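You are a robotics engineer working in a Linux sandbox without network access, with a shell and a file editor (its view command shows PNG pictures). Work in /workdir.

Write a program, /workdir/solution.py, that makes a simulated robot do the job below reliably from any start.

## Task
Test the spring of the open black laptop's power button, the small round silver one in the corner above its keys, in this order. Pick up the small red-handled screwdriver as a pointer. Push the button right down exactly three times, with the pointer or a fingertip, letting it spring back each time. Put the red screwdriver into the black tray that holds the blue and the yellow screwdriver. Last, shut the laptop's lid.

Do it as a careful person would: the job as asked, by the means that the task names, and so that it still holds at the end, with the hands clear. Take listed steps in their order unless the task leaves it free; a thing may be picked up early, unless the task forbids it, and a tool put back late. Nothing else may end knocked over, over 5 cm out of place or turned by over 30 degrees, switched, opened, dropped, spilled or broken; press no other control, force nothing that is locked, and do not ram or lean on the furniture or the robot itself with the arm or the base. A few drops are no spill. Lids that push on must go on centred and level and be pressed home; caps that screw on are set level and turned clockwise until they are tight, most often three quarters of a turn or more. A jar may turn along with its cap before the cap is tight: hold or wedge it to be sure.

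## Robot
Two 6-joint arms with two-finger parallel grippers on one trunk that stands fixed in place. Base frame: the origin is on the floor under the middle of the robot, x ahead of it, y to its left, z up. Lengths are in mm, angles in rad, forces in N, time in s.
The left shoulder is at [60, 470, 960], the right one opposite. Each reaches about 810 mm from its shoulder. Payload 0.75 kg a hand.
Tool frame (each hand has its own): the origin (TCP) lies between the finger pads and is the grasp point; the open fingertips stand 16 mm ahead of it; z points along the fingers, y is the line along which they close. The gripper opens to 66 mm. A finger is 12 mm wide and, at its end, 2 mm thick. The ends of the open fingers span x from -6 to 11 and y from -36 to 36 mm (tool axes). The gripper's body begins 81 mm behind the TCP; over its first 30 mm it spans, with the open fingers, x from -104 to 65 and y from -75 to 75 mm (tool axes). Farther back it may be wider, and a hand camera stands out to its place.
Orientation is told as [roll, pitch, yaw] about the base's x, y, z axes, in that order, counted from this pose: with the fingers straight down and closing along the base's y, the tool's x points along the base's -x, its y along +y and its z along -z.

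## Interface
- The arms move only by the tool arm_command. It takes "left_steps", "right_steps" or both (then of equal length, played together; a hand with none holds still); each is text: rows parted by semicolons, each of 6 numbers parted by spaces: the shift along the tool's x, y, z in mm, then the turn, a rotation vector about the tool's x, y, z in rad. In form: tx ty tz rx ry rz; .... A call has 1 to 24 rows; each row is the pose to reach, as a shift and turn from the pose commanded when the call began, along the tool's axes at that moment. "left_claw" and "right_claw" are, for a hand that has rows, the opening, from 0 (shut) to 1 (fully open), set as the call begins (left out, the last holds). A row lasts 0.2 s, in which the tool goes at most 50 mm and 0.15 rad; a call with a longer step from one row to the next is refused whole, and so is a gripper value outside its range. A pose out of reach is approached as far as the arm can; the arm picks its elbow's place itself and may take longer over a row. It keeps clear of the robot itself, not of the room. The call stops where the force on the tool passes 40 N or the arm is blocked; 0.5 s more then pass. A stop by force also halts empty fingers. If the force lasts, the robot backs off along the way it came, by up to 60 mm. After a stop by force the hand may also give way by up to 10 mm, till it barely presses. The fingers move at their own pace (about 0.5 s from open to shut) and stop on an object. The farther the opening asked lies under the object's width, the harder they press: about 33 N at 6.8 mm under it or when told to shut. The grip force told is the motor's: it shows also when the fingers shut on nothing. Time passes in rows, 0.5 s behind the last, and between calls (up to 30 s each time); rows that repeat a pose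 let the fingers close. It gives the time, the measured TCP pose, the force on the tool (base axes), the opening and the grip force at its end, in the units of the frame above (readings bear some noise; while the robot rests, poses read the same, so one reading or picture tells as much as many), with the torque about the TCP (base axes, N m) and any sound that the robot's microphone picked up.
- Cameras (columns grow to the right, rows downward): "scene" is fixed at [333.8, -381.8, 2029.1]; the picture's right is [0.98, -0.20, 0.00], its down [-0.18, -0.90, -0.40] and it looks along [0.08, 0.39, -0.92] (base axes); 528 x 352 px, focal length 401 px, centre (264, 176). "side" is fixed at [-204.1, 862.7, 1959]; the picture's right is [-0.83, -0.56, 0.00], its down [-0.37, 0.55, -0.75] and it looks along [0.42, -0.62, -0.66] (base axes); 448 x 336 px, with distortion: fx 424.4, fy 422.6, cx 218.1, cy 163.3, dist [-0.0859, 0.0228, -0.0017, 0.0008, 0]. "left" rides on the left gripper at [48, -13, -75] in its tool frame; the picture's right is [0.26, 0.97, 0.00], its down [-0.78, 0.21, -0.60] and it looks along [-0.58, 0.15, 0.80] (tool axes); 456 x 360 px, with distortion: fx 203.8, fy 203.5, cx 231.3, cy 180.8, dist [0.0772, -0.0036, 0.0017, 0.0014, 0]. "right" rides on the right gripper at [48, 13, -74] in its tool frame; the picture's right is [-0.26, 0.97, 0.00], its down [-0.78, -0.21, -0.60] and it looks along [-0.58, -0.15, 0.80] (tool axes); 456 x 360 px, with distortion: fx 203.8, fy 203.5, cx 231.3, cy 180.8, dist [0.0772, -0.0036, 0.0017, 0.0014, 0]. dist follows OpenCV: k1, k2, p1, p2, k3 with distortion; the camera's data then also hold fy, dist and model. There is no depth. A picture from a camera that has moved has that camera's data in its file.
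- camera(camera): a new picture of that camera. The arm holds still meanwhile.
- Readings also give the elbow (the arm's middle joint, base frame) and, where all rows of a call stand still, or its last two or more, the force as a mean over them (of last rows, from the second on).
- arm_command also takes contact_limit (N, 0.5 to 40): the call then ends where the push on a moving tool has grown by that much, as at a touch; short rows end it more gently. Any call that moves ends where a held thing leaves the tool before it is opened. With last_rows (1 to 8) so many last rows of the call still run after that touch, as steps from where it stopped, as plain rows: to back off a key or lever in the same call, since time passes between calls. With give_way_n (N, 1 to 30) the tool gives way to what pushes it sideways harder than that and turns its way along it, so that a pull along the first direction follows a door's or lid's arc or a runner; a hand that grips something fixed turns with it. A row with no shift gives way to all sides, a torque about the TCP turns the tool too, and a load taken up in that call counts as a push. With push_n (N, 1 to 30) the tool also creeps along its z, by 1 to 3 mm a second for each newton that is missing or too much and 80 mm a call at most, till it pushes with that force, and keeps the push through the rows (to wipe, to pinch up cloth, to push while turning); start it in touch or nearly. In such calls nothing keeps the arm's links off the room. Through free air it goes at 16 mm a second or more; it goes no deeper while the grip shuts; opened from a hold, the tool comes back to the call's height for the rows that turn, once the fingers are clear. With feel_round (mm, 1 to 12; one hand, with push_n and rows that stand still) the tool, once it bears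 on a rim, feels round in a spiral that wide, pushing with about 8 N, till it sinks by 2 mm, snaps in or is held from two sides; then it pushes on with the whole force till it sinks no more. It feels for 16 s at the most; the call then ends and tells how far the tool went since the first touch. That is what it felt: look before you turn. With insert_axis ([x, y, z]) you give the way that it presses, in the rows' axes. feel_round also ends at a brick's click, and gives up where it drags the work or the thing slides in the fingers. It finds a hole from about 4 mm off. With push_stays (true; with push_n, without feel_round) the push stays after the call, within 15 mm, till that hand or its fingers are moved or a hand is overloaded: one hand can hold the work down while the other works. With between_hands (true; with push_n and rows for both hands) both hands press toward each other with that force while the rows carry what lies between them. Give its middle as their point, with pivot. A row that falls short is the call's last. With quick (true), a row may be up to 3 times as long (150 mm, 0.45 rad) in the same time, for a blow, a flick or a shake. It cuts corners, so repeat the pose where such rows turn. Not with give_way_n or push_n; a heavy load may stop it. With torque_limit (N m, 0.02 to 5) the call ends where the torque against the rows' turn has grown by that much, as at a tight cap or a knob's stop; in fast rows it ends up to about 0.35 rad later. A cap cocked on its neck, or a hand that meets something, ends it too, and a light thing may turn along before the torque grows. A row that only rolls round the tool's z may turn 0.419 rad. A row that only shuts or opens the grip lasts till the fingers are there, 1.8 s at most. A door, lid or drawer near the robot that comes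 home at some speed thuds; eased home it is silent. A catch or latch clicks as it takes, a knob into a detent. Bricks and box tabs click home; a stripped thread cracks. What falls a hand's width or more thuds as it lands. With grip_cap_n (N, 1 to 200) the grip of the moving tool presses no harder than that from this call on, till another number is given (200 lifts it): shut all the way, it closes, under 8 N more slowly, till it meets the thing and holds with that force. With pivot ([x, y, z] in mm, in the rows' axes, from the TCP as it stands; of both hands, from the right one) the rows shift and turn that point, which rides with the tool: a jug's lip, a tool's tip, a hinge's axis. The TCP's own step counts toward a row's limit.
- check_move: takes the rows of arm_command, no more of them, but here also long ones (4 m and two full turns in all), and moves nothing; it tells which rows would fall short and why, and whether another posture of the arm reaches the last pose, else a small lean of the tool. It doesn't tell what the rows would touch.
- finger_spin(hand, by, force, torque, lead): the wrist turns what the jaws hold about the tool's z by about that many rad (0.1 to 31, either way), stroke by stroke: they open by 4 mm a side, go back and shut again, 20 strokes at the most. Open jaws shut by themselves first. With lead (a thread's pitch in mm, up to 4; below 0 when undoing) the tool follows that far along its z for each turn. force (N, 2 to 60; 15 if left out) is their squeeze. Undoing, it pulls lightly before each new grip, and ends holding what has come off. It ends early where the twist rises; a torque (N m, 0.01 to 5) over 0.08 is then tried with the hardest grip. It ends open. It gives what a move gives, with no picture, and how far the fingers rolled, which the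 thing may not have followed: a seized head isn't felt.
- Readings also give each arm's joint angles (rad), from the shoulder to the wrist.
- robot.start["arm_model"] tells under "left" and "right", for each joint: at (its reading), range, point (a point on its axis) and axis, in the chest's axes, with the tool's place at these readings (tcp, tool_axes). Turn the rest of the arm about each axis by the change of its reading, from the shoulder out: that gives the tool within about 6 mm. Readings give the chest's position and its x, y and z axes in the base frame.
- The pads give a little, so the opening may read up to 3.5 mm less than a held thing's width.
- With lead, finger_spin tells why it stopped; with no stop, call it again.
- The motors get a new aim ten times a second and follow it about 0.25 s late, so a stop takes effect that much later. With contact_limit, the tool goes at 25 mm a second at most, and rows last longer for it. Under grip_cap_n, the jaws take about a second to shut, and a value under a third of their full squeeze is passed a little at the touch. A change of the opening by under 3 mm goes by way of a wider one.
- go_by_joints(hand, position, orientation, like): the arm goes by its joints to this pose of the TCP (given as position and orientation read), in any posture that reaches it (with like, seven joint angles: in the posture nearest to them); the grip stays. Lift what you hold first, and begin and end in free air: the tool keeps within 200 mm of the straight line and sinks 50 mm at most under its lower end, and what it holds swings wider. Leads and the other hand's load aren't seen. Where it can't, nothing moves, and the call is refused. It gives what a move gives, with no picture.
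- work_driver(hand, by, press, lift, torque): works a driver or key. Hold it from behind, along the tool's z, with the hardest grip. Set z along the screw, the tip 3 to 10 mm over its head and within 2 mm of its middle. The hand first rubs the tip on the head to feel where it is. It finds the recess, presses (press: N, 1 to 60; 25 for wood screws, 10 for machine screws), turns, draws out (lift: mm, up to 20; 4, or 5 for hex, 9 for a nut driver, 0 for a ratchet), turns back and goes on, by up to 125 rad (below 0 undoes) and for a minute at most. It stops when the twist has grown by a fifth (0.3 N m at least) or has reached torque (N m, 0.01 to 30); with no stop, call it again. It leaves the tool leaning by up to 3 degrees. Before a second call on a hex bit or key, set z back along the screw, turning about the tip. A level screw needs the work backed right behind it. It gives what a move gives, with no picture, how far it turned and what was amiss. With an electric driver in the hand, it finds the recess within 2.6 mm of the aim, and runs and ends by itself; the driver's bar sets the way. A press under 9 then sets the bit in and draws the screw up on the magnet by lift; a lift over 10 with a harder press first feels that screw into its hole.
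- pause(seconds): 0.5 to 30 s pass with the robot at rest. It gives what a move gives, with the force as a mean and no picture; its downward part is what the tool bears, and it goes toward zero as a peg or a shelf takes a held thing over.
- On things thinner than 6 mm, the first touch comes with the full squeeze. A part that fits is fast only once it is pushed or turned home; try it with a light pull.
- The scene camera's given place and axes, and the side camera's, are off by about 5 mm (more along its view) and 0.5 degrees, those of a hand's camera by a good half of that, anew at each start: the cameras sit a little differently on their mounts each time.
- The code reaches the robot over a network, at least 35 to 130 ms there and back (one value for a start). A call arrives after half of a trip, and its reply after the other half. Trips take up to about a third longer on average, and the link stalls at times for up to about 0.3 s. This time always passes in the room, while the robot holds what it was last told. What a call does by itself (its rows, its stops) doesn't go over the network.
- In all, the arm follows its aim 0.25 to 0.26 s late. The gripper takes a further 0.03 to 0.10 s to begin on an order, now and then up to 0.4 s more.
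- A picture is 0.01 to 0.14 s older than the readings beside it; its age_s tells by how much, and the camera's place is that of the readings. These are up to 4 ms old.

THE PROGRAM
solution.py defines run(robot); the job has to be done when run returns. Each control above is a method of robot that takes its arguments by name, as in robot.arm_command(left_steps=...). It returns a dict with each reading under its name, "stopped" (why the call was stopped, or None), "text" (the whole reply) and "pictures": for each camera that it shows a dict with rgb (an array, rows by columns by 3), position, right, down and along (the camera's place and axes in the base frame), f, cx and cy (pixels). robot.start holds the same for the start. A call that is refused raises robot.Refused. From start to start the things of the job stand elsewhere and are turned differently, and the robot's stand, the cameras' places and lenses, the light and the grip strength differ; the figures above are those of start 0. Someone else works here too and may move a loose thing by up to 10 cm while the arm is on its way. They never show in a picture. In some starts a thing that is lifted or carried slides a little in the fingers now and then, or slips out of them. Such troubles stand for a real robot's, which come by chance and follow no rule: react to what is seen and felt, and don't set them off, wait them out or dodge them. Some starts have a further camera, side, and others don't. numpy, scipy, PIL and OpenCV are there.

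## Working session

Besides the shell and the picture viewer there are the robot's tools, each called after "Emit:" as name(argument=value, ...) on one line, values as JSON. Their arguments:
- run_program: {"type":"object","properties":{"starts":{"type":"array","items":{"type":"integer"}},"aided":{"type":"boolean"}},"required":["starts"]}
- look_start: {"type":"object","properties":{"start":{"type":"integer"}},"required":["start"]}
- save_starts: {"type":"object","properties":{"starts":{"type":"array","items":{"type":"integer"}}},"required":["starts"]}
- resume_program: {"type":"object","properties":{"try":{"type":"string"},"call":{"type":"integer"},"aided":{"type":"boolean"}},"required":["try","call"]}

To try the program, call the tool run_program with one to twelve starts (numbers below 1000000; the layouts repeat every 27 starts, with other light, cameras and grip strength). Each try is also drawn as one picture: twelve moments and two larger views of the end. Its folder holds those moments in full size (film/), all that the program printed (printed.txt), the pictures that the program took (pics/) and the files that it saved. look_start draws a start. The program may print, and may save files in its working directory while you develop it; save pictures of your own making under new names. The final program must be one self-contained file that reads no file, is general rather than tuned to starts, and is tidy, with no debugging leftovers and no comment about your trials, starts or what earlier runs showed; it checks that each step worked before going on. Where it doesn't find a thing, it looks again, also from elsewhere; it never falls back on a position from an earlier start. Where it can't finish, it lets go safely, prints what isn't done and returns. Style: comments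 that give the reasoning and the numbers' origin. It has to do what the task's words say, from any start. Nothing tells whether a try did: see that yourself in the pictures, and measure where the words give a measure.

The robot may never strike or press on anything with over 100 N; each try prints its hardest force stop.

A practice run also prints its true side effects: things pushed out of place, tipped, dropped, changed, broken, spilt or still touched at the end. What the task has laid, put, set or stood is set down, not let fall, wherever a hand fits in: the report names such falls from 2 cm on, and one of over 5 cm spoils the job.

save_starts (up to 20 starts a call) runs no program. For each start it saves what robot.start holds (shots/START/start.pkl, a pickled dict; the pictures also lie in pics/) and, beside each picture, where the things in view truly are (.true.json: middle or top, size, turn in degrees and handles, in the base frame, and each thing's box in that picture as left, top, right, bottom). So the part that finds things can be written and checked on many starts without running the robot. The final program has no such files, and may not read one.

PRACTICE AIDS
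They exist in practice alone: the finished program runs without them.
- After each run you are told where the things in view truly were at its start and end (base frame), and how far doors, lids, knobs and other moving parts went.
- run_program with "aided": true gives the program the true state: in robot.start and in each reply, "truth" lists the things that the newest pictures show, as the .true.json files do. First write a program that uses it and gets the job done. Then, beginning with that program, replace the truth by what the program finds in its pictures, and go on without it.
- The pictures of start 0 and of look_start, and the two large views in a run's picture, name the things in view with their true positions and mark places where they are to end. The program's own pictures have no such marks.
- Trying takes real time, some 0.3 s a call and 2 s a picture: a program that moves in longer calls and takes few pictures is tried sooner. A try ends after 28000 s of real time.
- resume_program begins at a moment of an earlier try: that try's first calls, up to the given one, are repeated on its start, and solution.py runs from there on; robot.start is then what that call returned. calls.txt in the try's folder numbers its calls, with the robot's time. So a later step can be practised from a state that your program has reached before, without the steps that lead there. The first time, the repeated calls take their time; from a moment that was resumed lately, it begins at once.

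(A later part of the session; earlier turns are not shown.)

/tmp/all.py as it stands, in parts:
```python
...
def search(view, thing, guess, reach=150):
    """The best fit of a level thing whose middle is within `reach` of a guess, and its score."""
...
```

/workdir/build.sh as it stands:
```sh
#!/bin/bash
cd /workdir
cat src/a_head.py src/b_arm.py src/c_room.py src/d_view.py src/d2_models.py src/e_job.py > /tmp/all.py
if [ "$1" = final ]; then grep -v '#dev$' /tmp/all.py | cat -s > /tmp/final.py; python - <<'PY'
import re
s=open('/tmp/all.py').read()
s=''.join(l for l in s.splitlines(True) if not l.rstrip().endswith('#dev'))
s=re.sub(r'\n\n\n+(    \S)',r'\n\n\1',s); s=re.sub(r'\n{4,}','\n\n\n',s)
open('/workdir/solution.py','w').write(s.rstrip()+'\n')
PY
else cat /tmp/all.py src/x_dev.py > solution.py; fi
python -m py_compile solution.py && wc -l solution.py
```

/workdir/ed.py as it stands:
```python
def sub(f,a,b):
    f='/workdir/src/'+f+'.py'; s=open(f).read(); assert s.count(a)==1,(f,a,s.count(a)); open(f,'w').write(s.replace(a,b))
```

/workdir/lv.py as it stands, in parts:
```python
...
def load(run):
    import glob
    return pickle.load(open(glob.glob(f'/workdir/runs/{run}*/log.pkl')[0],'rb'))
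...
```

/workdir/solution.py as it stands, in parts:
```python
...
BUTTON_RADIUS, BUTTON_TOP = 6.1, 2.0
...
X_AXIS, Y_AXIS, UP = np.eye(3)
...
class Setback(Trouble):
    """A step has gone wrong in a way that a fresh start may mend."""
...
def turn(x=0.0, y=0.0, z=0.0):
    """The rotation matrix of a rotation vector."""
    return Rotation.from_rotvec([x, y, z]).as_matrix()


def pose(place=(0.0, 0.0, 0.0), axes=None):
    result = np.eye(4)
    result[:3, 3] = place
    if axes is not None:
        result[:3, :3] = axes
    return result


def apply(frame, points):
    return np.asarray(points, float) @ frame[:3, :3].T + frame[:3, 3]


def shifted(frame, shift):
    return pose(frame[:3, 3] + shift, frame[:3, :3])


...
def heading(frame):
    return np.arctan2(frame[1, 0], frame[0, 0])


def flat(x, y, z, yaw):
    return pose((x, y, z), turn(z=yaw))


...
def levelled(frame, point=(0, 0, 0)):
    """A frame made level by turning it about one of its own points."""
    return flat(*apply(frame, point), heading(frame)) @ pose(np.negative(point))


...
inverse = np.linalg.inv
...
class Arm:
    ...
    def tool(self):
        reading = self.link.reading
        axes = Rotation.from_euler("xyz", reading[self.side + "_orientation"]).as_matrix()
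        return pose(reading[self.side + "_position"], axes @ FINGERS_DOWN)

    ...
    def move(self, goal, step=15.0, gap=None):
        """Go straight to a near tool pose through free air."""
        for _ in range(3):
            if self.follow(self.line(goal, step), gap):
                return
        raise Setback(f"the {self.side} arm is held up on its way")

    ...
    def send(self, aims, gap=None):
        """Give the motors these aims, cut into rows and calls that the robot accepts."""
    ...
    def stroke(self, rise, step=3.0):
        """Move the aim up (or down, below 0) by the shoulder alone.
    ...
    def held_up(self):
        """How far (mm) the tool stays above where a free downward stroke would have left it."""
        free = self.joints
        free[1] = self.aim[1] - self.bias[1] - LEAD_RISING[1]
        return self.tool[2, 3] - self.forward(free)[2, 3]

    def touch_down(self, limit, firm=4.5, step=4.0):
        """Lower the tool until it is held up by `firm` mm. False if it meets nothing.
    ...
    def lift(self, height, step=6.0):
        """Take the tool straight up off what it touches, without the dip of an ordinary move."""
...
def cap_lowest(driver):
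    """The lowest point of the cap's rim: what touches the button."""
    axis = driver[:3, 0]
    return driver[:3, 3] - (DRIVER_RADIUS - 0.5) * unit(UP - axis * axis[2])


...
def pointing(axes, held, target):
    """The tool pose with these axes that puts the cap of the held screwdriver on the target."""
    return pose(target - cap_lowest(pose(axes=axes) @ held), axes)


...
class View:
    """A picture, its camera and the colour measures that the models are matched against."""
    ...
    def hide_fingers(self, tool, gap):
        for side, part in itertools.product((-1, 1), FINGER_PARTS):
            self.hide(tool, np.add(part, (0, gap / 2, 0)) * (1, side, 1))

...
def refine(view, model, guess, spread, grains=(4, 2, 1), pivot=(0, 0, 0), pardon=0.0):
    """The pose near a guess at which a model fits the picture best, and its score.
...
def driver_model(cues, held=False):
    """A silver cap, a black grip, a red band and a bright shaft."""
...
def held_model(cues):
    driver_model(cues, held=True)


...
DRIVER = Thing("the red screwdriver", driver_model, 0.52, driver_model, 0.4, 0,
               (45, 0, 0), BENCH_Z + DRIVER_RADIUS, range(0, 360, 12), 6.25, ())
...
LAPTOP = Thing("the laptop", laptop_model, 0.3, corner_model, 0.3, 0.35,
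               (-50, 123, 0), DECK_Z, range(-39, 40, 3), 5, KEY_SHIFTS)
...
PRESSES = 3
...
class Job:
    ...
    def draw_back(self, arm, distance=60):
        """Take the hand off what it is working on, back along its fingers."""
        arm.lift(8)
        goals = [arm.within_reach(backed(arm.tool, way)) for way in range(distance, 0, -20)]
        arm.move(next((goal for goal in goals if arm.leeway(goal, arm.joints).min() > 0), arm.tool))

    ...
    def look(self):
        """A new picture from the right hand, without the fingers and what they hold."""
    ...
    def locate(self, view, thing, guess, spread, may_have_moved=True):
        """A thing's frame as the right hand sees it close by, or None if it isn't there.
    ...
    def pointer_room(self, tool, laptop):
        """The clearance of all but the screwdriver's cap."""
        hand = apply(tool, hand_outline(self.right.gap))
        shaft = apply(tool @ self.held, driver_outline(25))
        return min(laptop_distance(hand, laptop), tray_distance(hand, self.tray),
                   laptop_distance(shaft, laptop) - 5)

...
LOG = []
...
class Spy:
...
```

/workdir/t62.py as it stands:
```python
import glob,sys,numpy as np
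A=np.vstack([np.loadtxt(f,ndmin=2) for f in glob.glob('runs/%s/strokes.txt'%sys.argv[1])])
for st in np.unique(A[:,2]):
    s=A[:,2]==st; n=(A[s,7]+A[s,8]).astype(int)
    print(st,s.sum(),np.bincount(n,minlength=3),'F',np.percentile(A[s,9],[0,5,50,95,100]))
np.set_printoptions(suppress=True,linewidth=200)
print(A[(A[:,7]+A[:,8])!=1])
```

Emit:
run_program(starts=[305], aided=true)

```text
start 305: the program ran to its end; ended at 641 s after 21 calls; force stops 0; side effects: none; picture: runs/041_start305/film.png
truly, at the start (base frame, mm): precision screwdriver middle [544.0, -474.0, 887.0], turned -66.0 degrees; screwdriver tray top [497.0, -279.0, 884.0], turned -85.0 degrees; laptop lid middle [533.0, 50.0, 1017.0], turned to 85.3 degrees (shut 0.0, open 120.0); scrubbing brush middle [497.0, 550.0, 922.0], turned 0.0 degrees; vice screw bar middle [335.0, 740.0, 926.0], turned to 0.0 degrees (shut 0.0, open -200.0); vice jaw middle [410.0, 740.0, 950.0], slid to 0.0 (shut 0.0, open 80.0); screwdriver tray middle [497.0, -279.0, 900.0], turned -88.0 degrees; precision screwdriver middle [498.0, -317.0, 891.0], turned -88.0 degrees; precision screwdriver middle [497.0, -265.0, 891.0], turned -88.0 degrees; memory board middle [589.0, 291.0, 881.0], turned 2.0 degrees; plastic offcut middle [588.0, -229.0, 922.0], turned -140.0 degrees; spray bottle trigger middle [645.0, 748.0, 1105.0], turned to -0.0 degrees (shut 0.0, open 20.0)
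truly, at the end (base frame, mm): precision screwdriver middle [544.0, -474.0, 887.0], turned -66.0 degrees; screwdriver tray top [497.0, -279.0, 884.0], turned -85.0 degrees; laptop lid middle [533.0, 50.0, 1017.0], turned to 85.3 degrees (shut 0.0, open 120.0); scrubbing brush middle [497.0, 550.0, 922.0], turned 0.0 degrees; vice screw bar middle [335.0, 740.0, 926.0], turned to 0.0 degrees (shut 0.0, open -200.0); vice jaw middle [410.0, 740.0, 950.0], slid to 0.0 (shut 0.0, open 80.0); screwdriver tray middle [497.0, -279.0, 900.0], turned -88.0 degrees; precision screwdriver middle [498.0, -317.0, 891.0], turned -88.0 degrees; precision screwdriver middle [497.0, -265.0, 891.0], turned -88.0 degrees; memory board middle [589.0, 291.0, 881.0], turned 2.0 degrees; plastic offcut middle [588.0, -229.0, 922.0], turned -140.0 degrees; spray bottle trigger middle [645.0, 748.0, 1105.0], turned to -0.0 degrees (shut 0.0, open 20.0)
truly, parts that move: laptop lid turns from 0 (shut) to 120 (open) degrees: 85.3 at the start, 85.3 to 85.3 on the way, 85.3 at the end; vice screw bar turns from 0 (shut) to -200 (open) degrees: 0 at the start, 0 to 0 on the way, 0 at the end; vice jaw slides from 0 (shut) to 80 (open) mm: 0 at the start, 0 to 0 on the way, 0 at the end; spray bottle trigger turns from 0 (shut) to 20 (open) degrees: -0 at the start, -0 to -0 on the way, -0 at the end
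```

```bash
cd /workdir; ./build.sh && cat >> solution.py <<'E'

_run = run
def run(robot):
    _run(robot)
    for k in range(14):
        robot.pause(seconds=30)
E
```

```text
1686 solution.py
```

Emit:
run_program(starts=[305], aided=true)

```text
start 305: the program ran to its end; ended at 677 s after 115 calls; force stops 0; side effects: none; picture: runs/042_start305/film.png
truly, at the start (base frame, mm): precision screwdriver middle [544.0, -474.0, 887.0], turned -66.0 degrees; screwdriver tray top [497.0, -279.0, 884.0], turned -85.0 degrees; laptop lid middle [533.0, 50.0, 1017.0], turned to 85.3 degrees (shut 0.0, open 120.0); scrubbing brush middle [497.0, 550.0, 922.0], turned 0.0 degrees; vice screw bar middle [335.0, 740.0, 926.0], turned to 0.0 degrees (shut 0.0, open -200.0); vice jaw middle [410.0, 740.0, 950.0], slid to 0.0 (shut 0.0, open 80.0); screwdriver tray middle [497.0, -279.0, 900.0], turned -88.0 degrees; precision screwdriver middle [498.0, -317.0, 891.0], turned -88.0 degrees; precision screwdriver middle [497.0, -265.0, 891.0], turned -88.0 degrees; memory board middle [589.0, 291.0, 881.0], turned 2.0 degrees; plastic offcut middle [588.0, -229.0, 922.0], turned -140.0 degrees; spray bottle trigger middle [645.0, 748.0, 1105.0], turned to -0.0 degrees (shut 0.0, open 20.0)
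truly, at the end (base frame, mm): precision screwdriver middle [495.0, -292.0, 891.0], turned -88.0 degrees; screwdriver tray top [497.0, -279.0, 884.0], turned -85.0 degrees; laptop lid middle [431.0, 43.0, 912.0], turned to -0.0 degrees (shut 0.0, open 120.0); scrubbing brush middle [497.0, 550.0, 922.0], turned 0.0 degrees; vice screw bar middle [335.0, 740.0, 926.0], turned to 0.0 degrees (shut 0.0, open -200.0); vice jaw middle [410.0, 740.0, 950.0], slid to 0.0 (shut 0.0, open 80.0); screwdriver tray middle [497.0, -279.0, 900.0], turned -88.0 degrees; precision screwdriver middle [498.0, -317.0, 891.0], turned -88.0 degrees; precision screwdriver middle [496.0, -265.0, 891.0], turned -88.0 degrees; memory board middle [589.0, 291.0, 881.0], turned 2.0 degrees; plastic offcut middle [587.0, -229.0, 922.0], turned -140.0 degrees; antenna lead middle [442.0, -136.0, 870.0]; antenna lead middle [462.0, -142.0, 868.0]; spray bottle trigger middle [645.0, 748.0, 1105.0], turned to -0.0 degrees (shut 0.0, open 20.0)
truly, parts that move: laptop lid turns from 0 (shut) to 120 (open) degrees: 85.3 at the start, -0 to 85.3 on the way, -0 at the end; vice screw bar turns from 0 (shut) to -200 (open) degrees: 0 at the start, 0 to 0 on the way, 0 at the end; vice jaw slides from 0 (shut) to 80 (open) mm: 0 at the start, 0 to 0 on the way, 0 at the end; spray bottle trigger turns from 0 (shut) to 20 (open) degrees: -0 at the start, -0 to -0 on the way, -0 at the end; disk eraser switch turns from -22 (shut) to 22 (open) degrees: -22 at the start, -22 to -22 on the way, -22 at the end; laptop power button slides from 0 (shut) to 1 (open) mm: -0 at the start, -0 to 1.1 on the way, -0 at the end
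All done.
```

```bash
cd /workdir; cp -r src /tmp/src_042; python - <<'E'
from ed import sub
sub('b_arm','''    def stroke(self, rise, step=3.0):
        """Move the aim up (or down, below 0) by the shoulder alone.

        The bench is about level with the shoulder, so this stroke is all but vertical, and
        it is soft: 0.2 to 0.5 N a millimetre.
        """
        count = int(abs(rise) / step) + 1
        change = np.array([0, -rise / self.lever, 0, 0, 0, 0])
        return self.send([self.aim + change * k / count for k in range(1, count + 1)])
''','''    def stroke(self, rise, step=3.0, leap=0.0):
        """Move the aim up (or down, below 0) by the shoulder alone; the last row adds `leap`.

        The bench is about level with the shoulder, so this stroke is all but vertical, and
        it is soft: 0.2 to 0.5 N a millimetre.
        """
        rises = np.linspace(0, rise, int(abs(rise) / step) + 2)[1:]
        rises[-1] += leap
        return self.send([self.aim - (0, way / self.lever, 0, 0, 0, 0) for way in rises])
''')
E
cat > dev/click5.py <<'E'

def experiment(job, height):
    arm=job.right; seen=job.laptop
    rng=np.random.default_rng(1)
    def cap(): return apply(inverse(seen), cap_lowest(arm.tool @ job.held)) - BUTTON_TOP * UP
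    def see():
        nonlocal seen
        l=job.locate(job.look(),LAPTOP,seen,4,may_have_moved=False)
        if l is not None: seen=l
        return l is not None
    axes=arm.tool[:3,:3].copy(); first=job.held[2,0]
    out=open("strokes.txt","a")
    for k in range(N):
        if k%8==0:
            if not see(): print("lost"); break
            if job.pointer_room(shifted(arm.tool,-cap()[2]*UP),seen)<1 or abs(job.held[2,0]-first)>0.26: break
        if k%8==0 or np.linalg.norm(cap()[:2]-(-0.5,-0.7))>2.5:
            arm.move(pointing(axes,job.held,apply(seen,(-0.5,-0.7,BUTTON_TOP+10))),step=10)
        c0=cap(); n=job.link.clicks; h0=arm.held_up()
        if arm.held_up()<-8: arm.stroke(arm.held_up()+4,step=30)
        arm.stroke(arm.held_up()-cap()[2]-5,leap=5-3.5/arm.stiffness); h1=arm.held_up(); n1=job.link.clicks-n; c1=cap()
        arm.lift(12,step=60); n3=job.link.clicks-n-n1
        print(k,3.5,0,*np.round(c0,1),round(h0,1),n1,n3,round(h1*arm.stiffness,2),*np.round(c1,1),round(57.3*(job.held[2,0]-first),1),round(arm.stiffness,2),file=out,flush=True)
        del LOG[1:-1]
    job.draw_back(arm,100)
    job.segments+=1
    if job.segments>=SEGMENTS: raise Done()
    raise Setback("again")
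class Done(Exception): pass
Job.press=experiment; Job.segments=0; PRESSES=10**6
def run(robot):
    robot=Spy(robot); job=Job(robot); robot.job=job
    try: job.run()
    except Done: pass
    except Exception: traceback.print_exc(file=__import__("sys").stdout)
N=96; SEGMENTS=3
E
./build.sh && cat dev/click5.py >> solution.py
```

```text
1686 solution.py
```

Emit:
run_program(starts=[0,416], aided=true)

```text
start 0: the program ran to its end; ended at 991 s after 638 calls; force stops 0; side effects: jack socket t43 tipped; driver red is still touched; picture: runs/043_start0/film.png
truly, at the start (base frame, mm): precision screwdriver middle [631.0, -293.0, 887.0], turned -150.0 degrees; screwdriver tray top [544.0, -124.0, 884.0], turned 95.0 degrees; laptop lid middle [533.0, 200.0, 1017.0], turned to 85.3 degrees (shut 0.0, open 120.0); edge connector strip middle [498.0, 391.0, 881.0], turned -114.0 degrees; scrubbing brush middle [497.0, 700.0, 922.0], turned 0.0 degrees; memory board middle [589.0, 441.0, 881.0], turned 2.0 degrees; laptop middle [434.0, 193.0, 894.0], turned -86.0 degrees; plastic offcut middle [453.0, -174.0, 922.0], turned 40.0 degrees; coax socket middle [638.0, 420.0, 885.0], turned -76.0 degrees
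truly, at the end (base frame, mm): precision screwdriver middle [468.0, 45.0, 1023.0], turned -141.0 degrees; laptop power button middle [532.0, 78.0, 906.0], slid to -0.0 (shut 0.0, open 1.0); screwdriver tray top [544.0, -124.0, 884.0], turned 95.0 degrees; laptop lid middle [534.0, 201.0, 1017.0], turned to 84.6 degrees (shut 0.0, open 120.0); precision screwdriver middle [543.0, -86.0, 891.0], turned 92.0 degrees; screwdriver tray middle [544.0, -124.0, 900.0], turned 91.0 degrees; precision screwdriver middle [544.0, -138.0, 891.0], turned 92.0 degrees; plastic offcut middle [453.0, -174.0, 922.0], turned 40.0 degrees; switch board middle [666.0, -8.0, 883.0], turned -145.0 degrees; laptop middle [436.0, 194.0, 894.0], turned -86.0 degrees; spindle motor middle [684.0, -24.0, 891.0], turned -90.0 degrees; board fragment middle [667.0, -93.0, 896.0], turned 131.0 degrees; repair mat middle [573.0, 191.0, 881.0], turned -105.0 degrees; tuner can middle [685.0, -66.0, 888.0], turned -86.0 degrees; plastic offcut middle [710.0, 70.0, 884.0], turned -89.0 degrees; board fragment middle [717.0, -65.0, 884.0], turned 103.0 degrees
truly, parts that move: laptop lid turns from 0 (shut) to 120 (open) degrees: 85.3 at the start, 84.6 to 85.3 on the way, 84.6 at the end; disk eraser switch turns from -22 (shut) to 22 (open) degrees: -22 at the start, -22 to -22 on the way, -22 at the end; laptop power button slides from 0 (shut) to 1 (open) mm: -0 at the start, -0 to 1.1 on the way, -0 at the end
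Setback: again
Setback: again

start 416: the program ran to its end; ended at 1288 s after 826 calls; force stops 0; side effects: jack socket t43 tipped; driver red is still touched; picture: runs/043_start416/film.png
truly, at the start (base frame, mm): precision screwdriver middle [483.0, -377.0, 887.0], turned 97.0 degrees; screwdriver tray top [532.0, -241.0, 884.0], turned -90.0 degrees; laptop lid middle [533.0, 50.0, 1017.0], turned to 85.3 degrees (shut 0.0, open 120.0); scrubbing brush middle [497.0, 550.0, 922.0], turned 0.0 degrees; vice screw bar middle [335.0, 740.0, 926.0], turned to 0.0 degrees (shut 0.0, open -200.0); vice jaw middle [410.0, 740.0, 950.0], slid to 0.0 (shut 0.0, open 80.0); precision screwdriver middle [530.0, -279.0, 891.0], turned -93.0 degrees; screwdriver tray middle [532.0, -241.0, 900.0], turned -93.0 degrees; memory board middle [589.0, 291.0, 881.0], turned 2.0 degrees; precision screwdriver middle [533.0, -227.0, 891.0], turned -93.0 degrees; spray bottle trigger middle [645.0, 748.0, 1105.0], turned to -0.0 degrees (shut 0.0, open 20.0)
truly, at the end (base frame, mm): precision screwdriver middle [452.0, -123.0, 1039.0], turned -113.0 degrees; laptop power button middle [532.0, -71.0, 906.0], slid to -0.0 (shut 0.0, open 1.0); screwdriver tray top [532.0, -241.0, 884.0], turned -90.0 degrees; laptop lid middle [533.0, 51.0, 1017.0], turned to 84.3 degrees (shut 0.0, open 120.0); screwdriver tray middle [532.0, -241.0, 900.0], turned -93.0 degrees; precision screwdriver middle [533.0, -227.0, 891.0], turned -93.0 degrees; plastic offcut middle [627.0, -199.0, 922.0], turned -145.0 degrees; precision screwdriver middle [530.0, -279.0, 891.0], turned -93.0 degrees; laptop middle [436.0, 44.0, 894.0], turned -86.0 degrees; switch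 board middle [665.0, -158.0, 883.0], turned -145.0 degrees; spindle motor middle [684.0, -174.0, 891.0], turned -90.0 degrees; repair mat middle [573.0, 42.0, 881.0], turned -105.0 degrees; board fragment middle [667.0, -243.0, 896.0], turned 131.0 degrees; tuner can middle [685.0, -216.0, 888.0], turned -86.0 degrees; sleeve offcut middle [666.0, 9.0, 884.0], turned -38.0 degrees; plastic offcut middle [710.0, -80.0, 884.0], turned -89.0 degrees
truly, parts that move: laptop lid turns from 0 (shut) to 120 (open) degrees: 85.3 at the start, 84.3 to 85.3 on the way, 84.3 at the end; vice screw bar turns from 0 (shut) to -200 (open) degrees: 0 at the start, 0 to 0 on the way, 0 at the end; vice jaw slides from 0 (shut) to 80 (open) mm: 0 at the start, 0 to 0 on the way, 0 at the end; spray bottle trigger turns from 0 (shut) to 20 (open) degrees: -0 at the start, -0 to -0 on the way, -0 at the end; laptop power button slides from 0 (shut) to 1 (open) mm: -0 at the start, -0 to 1.1 on the way, -0 at the end
Setback: again
Setback: again
Setback: the red screwdriver has slipped out of the fingers
```

```bash
cd /workdir; python t62.py '043*'; wc -l runs/043*/strokes.txt
```

```text
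0.0 304 [  0 299   5] F [1.7   2.213 2.965 3.41  3.68 ]
[[ 10.     3.5    0.     1.2    0.8   11.1  -32.     1.     1.     3.23   0.6    0.6   -0.9    0.6    0.21]
 [ 51.     3.5    0.     0.6    1.1   11.5  -34.7    2.     0.     2.73  -0.6    2.    -2.5   14.1    0.21]
 [ 20.     3.5    0.    -0.6   -0.8   12.5  -32.6    2.     0.     2.47  -2.8    1.5   -3.2   10.6    0.21]
 [ 21.     3.5    0.    -1.8    1.4   12.2  -32.1    2.     0.     2.67  -2.9    0.6   -3.9   10.6    0.21]
 [ 23.     3.5    0.    -0.6   -2.3    6.3  -33.3    2.     0.     2.01  -1.    -1.9   -5.2   10.6    0.21]]
  120 runs/043_start0/strokes.txt
  184 runs/043_start416/strokes.txt
  304 total
```

```bash
cd /workdir; cp /tmp/src_042/b_arm.py src/b_arm.py; python - <<'E'
from ed import sub
sub('e_job','''        The button gives way at about 1 N, and from 3 N on the screwdriver begins to swing in
        the fingers. A stroke that ends near 1 N leaves the button hovering, and it may click
        twice. So the stroke runs on without a halt to 3.5 N, of which friction takes up to 1.5.
        """''','''        The button gives way at about 1 N, and from 3 N on the screwdriver begins to swing in
        the fingers. The button may click twice if the cap bounces, as it does from 40 mm/s on,
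        or if the stroke ends near 1 N. So the stroke keeps under 30 mm/s and runs on without a
        halt to 3.5 N, of which friction takes up to 1.5.
        """''')
sub('e_job','3.5 / arm.stiffness, step=8)','3.5 / arm.stiffness, step=6)')
sub('e_job','4 / arm.stiffness, step=8)','4 / arm.stiffness, step=6)')
E
cat > t63.py <<'E'
import glob,re,numpy as np
Z=[]
for f in sorted(glob.glob('runs/03[0-7]*/notes.txt')):
    L=open(f).read().splitlines()
    for i,l in enumerate(L[:-1]):
        if '] down ' in l and '] shut ' in L[i+1]:
            e=np.array(re.search(r'err \[(.*?)\]',l).group(1).split(),float); Z.append((e[2],f.split('/')[1]))
z=np.array([a for a,_ in Z]); print(len(z),np.percentile(z,[0,1,5,25,50,75,95,100])); print(sorted(Z)[:12])
E
python t63.py; grep -n -E "TEST|sight the red|locate the red|search|grip|SETBACK|wide" runs/037_start412/notes.txt | cut -c1-150 | sed -n 10,50p
```

```text
105 [-24.2   -23.388 -20.92   -1.6    -0.9     0.2     1.56    4.4  ]
[(np.float64(-24.2), '037_start408'), (np.float64(-23.4), '037_start408'), (np.float64(-23.1), '037_start408'), (np.float64(-22.1), '037_start408'), (np.float64(-21.6), '037_start408'), (np.float64(-21.0), '037_start408'), (np.float64(-20.6), '037_start408'), (np.float64(-20.5), '037_start408'), (np.float64(-12.4), '037_start410'), (np.float64(-2.7), '032_start115'), (np.float64(-2.5), '037_start408'), (np.float64(-2.5), '037_start416')]
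26:[21]    locate the red screwdriver 0.62 [ 619.1 -335.4  884.8] [  -3.    -2.1 -123.2]
27:[21]    grip True (35.00 0 0 0 30.00 26.83)
36:[33] TEST DROP lean_out 0.53 [ 424.2 -174.6  954.2]
37:[33] SETBACK test drop lean_out False [ 424.2 -174.6  954.2]
38:[37] sight the red screwdriver 0.32 0.61 fixed [ 760.9 -367.4  886.3] 116.76
41:[40] sight the red screwdriver 0.30 0.58 hand [ 636.1 -291.1  886.3] -42.71
42:[42] sight the red screwdriver 0.54 1.03 fixed [ 420.8 -115.1  886.3] -62.43
43:[42]    grip True (35.00 0 0 0 30.00 5.44)
46:[45]    wide fit 0.22 0.56
47:[45]    locate the red screwdriver 0.56 [ 432.2 -132.9  893.4] [ -4.7  -5.  -95. ]
49:[45]    grip True (35.00 0 0 0 30.00 9.53)
53:[47]    locate the red screwdriver 0.55 [ 432.4 -133.7  891.4] [ -0.4  -0.3 -99.2]
55:[47]    grip True (35.00 0 0 0 30.00 6.99)
58:[49]    locate the red screwdriver 0.39 [ 430.1 -127.4  891.4] [  -7.8   -5.  -102.2]
59:[49]    search 0.38 [ 430.5 -127.   893.3]
60:[53] sight the red screwdriver 0.51 0.99 fixed [ 420.8 -114.8  886.3] -62.92
63:[57] sight the red screwdriver 0.45 0.87 hand [ 429.7 -129.4  886.3] -51.00
64:[59] sight the red screwdriver 0.49 0.93 fixed [ 421.7 -113.9  886.3] -66.29
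67:[61] sight the red screwdriver 0.49 1.07 hand [ 429.  -128.5  886.3] -56.43
68:[61]    grip True (35.00 0 0 0 30.00 6.43)
71:[64]    locate the red screwdriver 0.19 [ 385.  -180.9  887.9] [ -1.4   9.6 -60.7]
72:[64]    search 0.55 [ 432.2 -132.6  894. ]
74:[64]    grip True (35.00 0 0 0 30.00 8.99)
78:[66]    locate the red screwdriver 0.56 [ 433.9 -133.4  901.5] [  -4.9   -3.6 -100.1]
80:[66]    grip True (35.00 0 0 0 30.00 10.27)
83:[68]    locate the red screwdriver 0.40 [ 431.8 -127.4  895.5] [  -2.8   -1.4 -102.3]
84:[68]    grip True (35.00 0 0 0 30.00 6.22)
87:[70]    locate the red screwdriver 0.38 [ 431.6 -126.4  896. ] [  -4.2   -3.8 -101.4]
88:[70]    search 0.39 [ 431.5 -126.5  895.3]
89:[74] sight the red screwdriver 0.51 0.98 fixed [ 421.5 -114.   886.3] -65.04
92:[78] sight the red screwdriver 0.47 0.91 hand [ 431.7 -128.7  886.3] -54.60
93:[80] sight the red screwdriver 0.50 0.96 fixed [ 423.4 -114.5  886.3] -67.90
96:[82] sight the red screwdriver 0.46 1.03 hand [ 430.3 -127.5  886.3] -58.30
97:[82]    grip True (35.00 0 0 0 30.00 6.37)
100:[85]    locate the red screwdriver 0.20 [ 385.7 -180.4  888.5] [ -2.2   8.4 -62.2]
101:[85]    search 0.56 [ 432.4 -132.6  894.3]
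103:[85]    grip True (35.00 0 0 0 30.00 9.74)
107:[87]    locate the red screwdriver 0.56 [ 433.2 -133.3  890.9] [  -0.3    0.1 -100.4]
109:[87]    grip True (35.00 0 0 0 30.00 7.11)
112:[89]    locate the red screwdriver 0.39 [ 431.5 -126.6  893.9] [  -4.9   -3.5 -103.4]
113:[89]    search 0.39 [ 431.8 -126.3  895. ]
```

```bash
cd /workdir; export OMP_NUM_THREADS=1 OPENBLAS_NUM_THREADS=1; cat lv.py | head -40; ./build.sh; cat > t64.py <<'E'
import sys,glob,pickle,time,numpy as np
import solution as S
np.set_printoptions(precision=1,suppress=True,linewidth=200)
S.note=lambda *a:None
def cases(run):
    L=pickle.load(open(run+'/log.pkl','rb'))
    for i,(n,kw,o) in enumerate(L):
        for tag,d in o.get('kept',[]):
            if tag=='locate' and 'red' in d['thing']:
                me=o['snap']['mount_error'] if 'snap' in o else np.zeros(3)
                v=S.View(o['pictures']['right'],True,d['tool'][:3,:3]@me); v.hide_fingers(d['tool'],d['gap'])
                yield i,v,d
def pitch(f): return np.degrees(np.arcsin(f[2,0]))
for pat in sys.argv[1:]:
  for run in sorted(glob.glob('runs/'+pat)):
    for k,(i,v,d) in enumerate(cases(run)):
        if k>13: break
        f=d['found']; t=time.time()
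        g,s=S.refine(v,S.DRIVER.detail,f,(8,8,12,0.01,15,8),pivot=S.DRIVER.middle)
        print(run[5:],i,'dist %.0f'%np.linalg.norm(f[:3,3]-v.place),'level %.2f p %.0f'%(d['score'],pitch(f)),f[:3,3],'| free %.2f p %.0f'%(s,pitch(g)),g[:3,3],'hd %.0f %.0f'%(57.3*S.heading(f),57.3*S.heading(g)),'%.1fs'%(time.time()-t))
E
python t64.py '037_start412' '037_start410' '037_start408' | cut -c1-170
```

```text
import pickle,sys,cv2,numpy as np
from mont import mont
def load(run):
    import glob
    return pickle.load(open(glob.glob(f'/workdir/runs/{run}*/log.pkl')[0],'rb'))
if __name__=='__main__':
    L=load(sys.argv[1]); cols=int(sys.argv[2]); sc=float(sys.argv[3]); ks=list(map(int,sys.argv[4:]))
    ims=[]
    for k,(n,kw,o) in enumerate(L):
        if k==0 or (ks and k not in ks): continue
        for p in o['pictures'].values():
            i=cv2.resize(p['rgb'],None,fx=sc,fy=sc,interpolation=cv2.INTER_CUBIC)
            i=(255*(i/255.)**0.75).astype(np.uint8)
            cv2.putText(i,str(k),(5,20),0,0.7,(0,255,0),2); ims.append(i)
    mont(ims,cols,'/workdir/v/z.png')
1687 solution.py
037_start412 15 dist 180 level 0.71 p 2 [ 618.7 -344.   886.7] | free 0.71 p 3 [ 618.5 -344.2  885.2] hd -124 -124 0.2s
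037_start412 17 dist 180 level 0.72 p 0 [ 617.7 -343.7  886.7] | free 0.72 p 2 [ 617.3 -344.   883.2] hd -124 -124 0.1s
037_start412 19 dist 114 level 0.63 p 2 [ 618.6 -337.4  885. ] | free 0.64 p 4 [ 617.9 -337.6  882.1] hd -124 -123 0.1s
037_start412 21 dist 97 level 0.62 p 3 [ 619.1 -335.4  884.8] | free 0.62 p 4 [ 618.7 -335.7  883.1] hd -123 -123 0.1s
037_start412 45 dist 177 level 0.56 p 6 [ 432.2 -132.9  893.4] | free 0.69 p 33 [ 432.1 -137.3  885.4] hd -95 -96 0.1s
037_start412 47 dist 187 level 0.55 p 0 [ 432.4 -133.7  891.4] | free 0.67 p 31 [ 431.1 -138.3  881.1] hd -99 -97 0.1s
037_start412 49 dist 113 level 0.39 p 8 [ 430.1 -127.4  891.4] | free 0.52 p 37 [ 427.1 -132.2  882.3] hd -102 -95 0.1s
037_start412 64 dist 199 level 0.19 p -7 [ 385.  -180.9  887.9] | free 0.21 p -19 [ 387.3 -177.6  896.1] hd -61 -64 0.1s
037_start412 66 dist 175 level 0.56 p 5 [ 433.9 -133.4  901.5] | free 0.67 p 33 [ 431.1 -138.1  880.8] hd -100 -97 0.1s
037_start412 68 dist 123 level 0.40 p 3 [ 431.8 -127.4  895.5] | free 0.56 p 36 [ 428.4 -133.   882.3] hd -102 -96 0.1s
037_start412 70 dist 115 level 0.38 p 5 [ 431.6 -126.4  896. ] | free 0.53 p 36 [ 428.5 -131.9  883.4] hd -101 -96 0.1s
037_start412 85 dist 199 level 0.20 p -6 [ 385.7 -180.4  888.5] | free 0.21 p -18 [ 388.6 -176.5  898.1] hd -63 -65 0.1s
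037_start412 87 dist 187 level 0.56 p 0 [ 433.2 -133.3  890.9] | free 0.69 p 31 [ 431.7 -137.8  881. ] hd -100 -98 0.1s
037_start412 89 dist 110 level 0.39 p 5 [ 431.5 -126.6  893.9] | free 0.52 p 38 [ 427.8 -131.9  882.2] hd -103 -96 0.1s
037_start410 15 dist 189 level 0.69 p -1 [ 432.7 -329.6  886.7] | free 0.69 p -3 [ 432.3 -329.6  888.8] hd -5 -5 0.1s
037_start410 17 dist 119 level 0.64 p -1 [ 433.5 -330.7  887.3] | free 0.64 p -2 [ 433.1 -330.7  888.7] hd -5 -5 0.1s
037_start410 19 dist 104 level 0.60 p -1 [ 433.4 -330.8  887. ] | free 0.60 p -2 [ 433.  -330.8  888.3] hd -5 -5 0.1s
037_start410 38 dist 180 level 0.72 p 5 [ 452.4 -267.7  895.5] | free 0.73 p 9 [ 452.7 -267.8  893.3] hd 31 32 0.1s
037_start410 40 dist 118 level 0.67 p 6 [ 451.9 -268.6  898.4] | free 0.69 p 11 [ 454.1 -268.3  891.3] hd 31 32 0.1s
037_start410 42 dist 108 level 0.67 p 6 [ 451.8 -268.9  898.9] | free 0.69 p 12 [ 454.5 -268.6  890.8] hd 31 32 0.1s
037_start408 14 dist 182 level 0.68 p 0 [ 646.  -314.6  889.8] | free 0.68 p -0 [ 645.9 -314.5  890.5] hd -68 -68 0.1s
037_start408 16 dist 179 level 0.69 p 1 [ 646.1 -313.1  891.4] | free 0.69 p 2 [ 646.1 -313.1  891.3] hd -68 -68 0.1s
037_start408 18 dist 114 level 0.64 p 1 [ 641.8 -310.1  890.7] | free 0.64 p 2 [ 642.3 -310.5  888.8] hd -68 -68 0.1s
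037_start408 20 dist 95 level 0.62 p 1 [ 640.5 -309.1  890.3] | free 0.62 p 2 [ 640.6 -309.3  889.8] hd -67 -67 0.1s
037_start408 42 dist 157 level 0.63 p -1 [ 474.8 -183.6  917.7] | free 0.65 p -5 [ 476.2 -182.7  926.5] hd -76 -76 0.1s
037_start408 44 dist 177 level 0.66 p 1 [ 477.9 -182.8  922.7] | free 0.66 p -2 [ 477.8 -181.5  929.4] hd -75 -75 0.1s
037_start408 46 dist 110 level 0.63 p -1 [ 473.1 -180.8  925.8] | free 0.63 p -2 [ 473.2 -180.3  927.2] hd -74 -74 0.1s
037_start408 48 dist 94 level 0.62 p -1 [ 471.8 -180.1  926.7] | free 0.61 p -1 [ 471.9 -179.8  927.5] hd -74 -74 0.1s
037_start408 69 dist 155 level 0.63 p 4 [ 473.8 -184.   914.3] | free 0.65 p -1 [ 475.5 -181.6  924. ] hd -74 -75 0.1s
037_start408 71 dist 174 level 0.66 p 0 [ 477.6 -182.9  923. ] | free 0.66 p -3 [ 477.6 -181.1  931.6] hd -75 -75 0.1s
037_start408 73 dist 110 level 0.64 p -0 [ 472.9 -181.1  925.4] | free 0.64 p -1 [ 473.  -180.7  926.7] hd -74 -74 0.1s
037_start408 75 dist 93 level 0.60 p -1 [ 471.6 -180.3  926.6] | free 0.60 p -1 [ 471.6 -180.1  927.3] hd -74 -74 0.1s
037_start408 98 dist 156 level 0.63 p 4 [ 472.6 -184.7  913.3] | free 0.64 p -1 [ 474.5 -182.2  923.7] hd -73 -75 0.1s
037_start408 100 dist 174 level 0.65 p 1 [ 476.2 -183.2  922.4] | free 0.65 p -3 [ 476.3 -181.8  929.4] hd -74 -74 0.1s
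```

```bash
cd /workdir; export OMP_NUM_THREADS=1 OPENBLAS_NUM_THREADS=1; python - <<'E'
from ed import sub
sub('d2_models','''def held_model(cues):
    driver_model(cues, held=True)
''','''def held_model(cues):
    driver_model(cues, held=True)


def resting(view, driver):
    """A screwdriver's frame made level, unless it leans: after a fall, one end may be up on a rim.

    A lean of 30 degrees adds over 0.1 to the score, the freer fit alone 0.02 at most.
    """
    level = levelled(driver, DRIVER.middle)
    fits = [refine(view, driver_model, guess, (8, 8, 12, 0.01, pitch, 8), pivot=DRIVER.middle)
            for guess, pitch in ((level, 3), (driver, 15))]
    leaning, gain = fits[1][0], fits[1][1] - fits[0][1]
    note("   resting", gain, 57.3 * np.arcsin(leaning[2, 0]))  #dev
    if gain < 0.05:
        return level
    return flat(*leaning[:3, 3], heading(leaning)) @ pose(axes=turn(y=-np.arcsin(leaning[2, 0])))
''')
sub('e_job','''            self.driver = levelled(driver, DRIVER.middle)
            if distance > 60 and''','''            self.driver = resting(view, driver)
            if distance > 60 and''')
sub('e_job','''        # below its middle.
        arm.touch_down(25)
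''','''        # below its middle. The bench is met within 3 mm of the plan; if not, the handle
        # is propped up on something, and the fingers go no deeper.
        arm.touch_down(arm.tool[2, 3] - grip.tool[2, 3] + 3)
''')
E
./build.sh; cat > t65.py <<'E'
import sys,glob,numpy as np
import solution as S
from t64 import cases
G=[]
def note(*a):
    if 'resting' in a[0]: G.append((a[1],a[2],cur))
S.note=note
for pat in ('030*','031*','032*','033*','034*','036*'):
  for run in sorted(glob.glob('runs/'+pat)):
    for i,v,d in cases(run):
        cur=(run[5:],i,round(d['score'],2))
        if d['score']>0.4: S.resting(v,d['found'])
g=np.array([a[0] for a in G]); print(len(g),np.percentile(g,[0,50,90,99,100]).round(3).tolist()); print([(round(a,3),round(b),c) for a,b,c in sorted(G)[-8:]])
E
python t65.py
```

```text
1703 solution.py
297 [-0.002, -0.0, 0.002, 0.005, 0.01]
[(np.float64(0.005), 4, ('030_start223', 15, np.float64(0.58))), (np.float64(0.005), 4, ('032_start115', 25, np.float64(0.56))), (np.float64(0.005), 5, ('032_start115', 27, np.float64(0.55))), (np.float64(0.005), 5, ('034_start142', 17, np.float64(0.6))), (np.float64(0.005), 4, ('030_start223', 13, np.float64(0.6))), (np.float64(0.006), 5, ('034_start142', 19, np.float64(0.59))), (np.float64(0.006), 5, ('030_start223', 17, np.float64(0.6))), (np.float64(0.01), -9, ('032_start101', 15, np.float64(0.46)))]
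```

```bash
cd /workdir; ./build.sh && cat src/z_stress.py >> solution.py
```

```text
1703 solution.py
```

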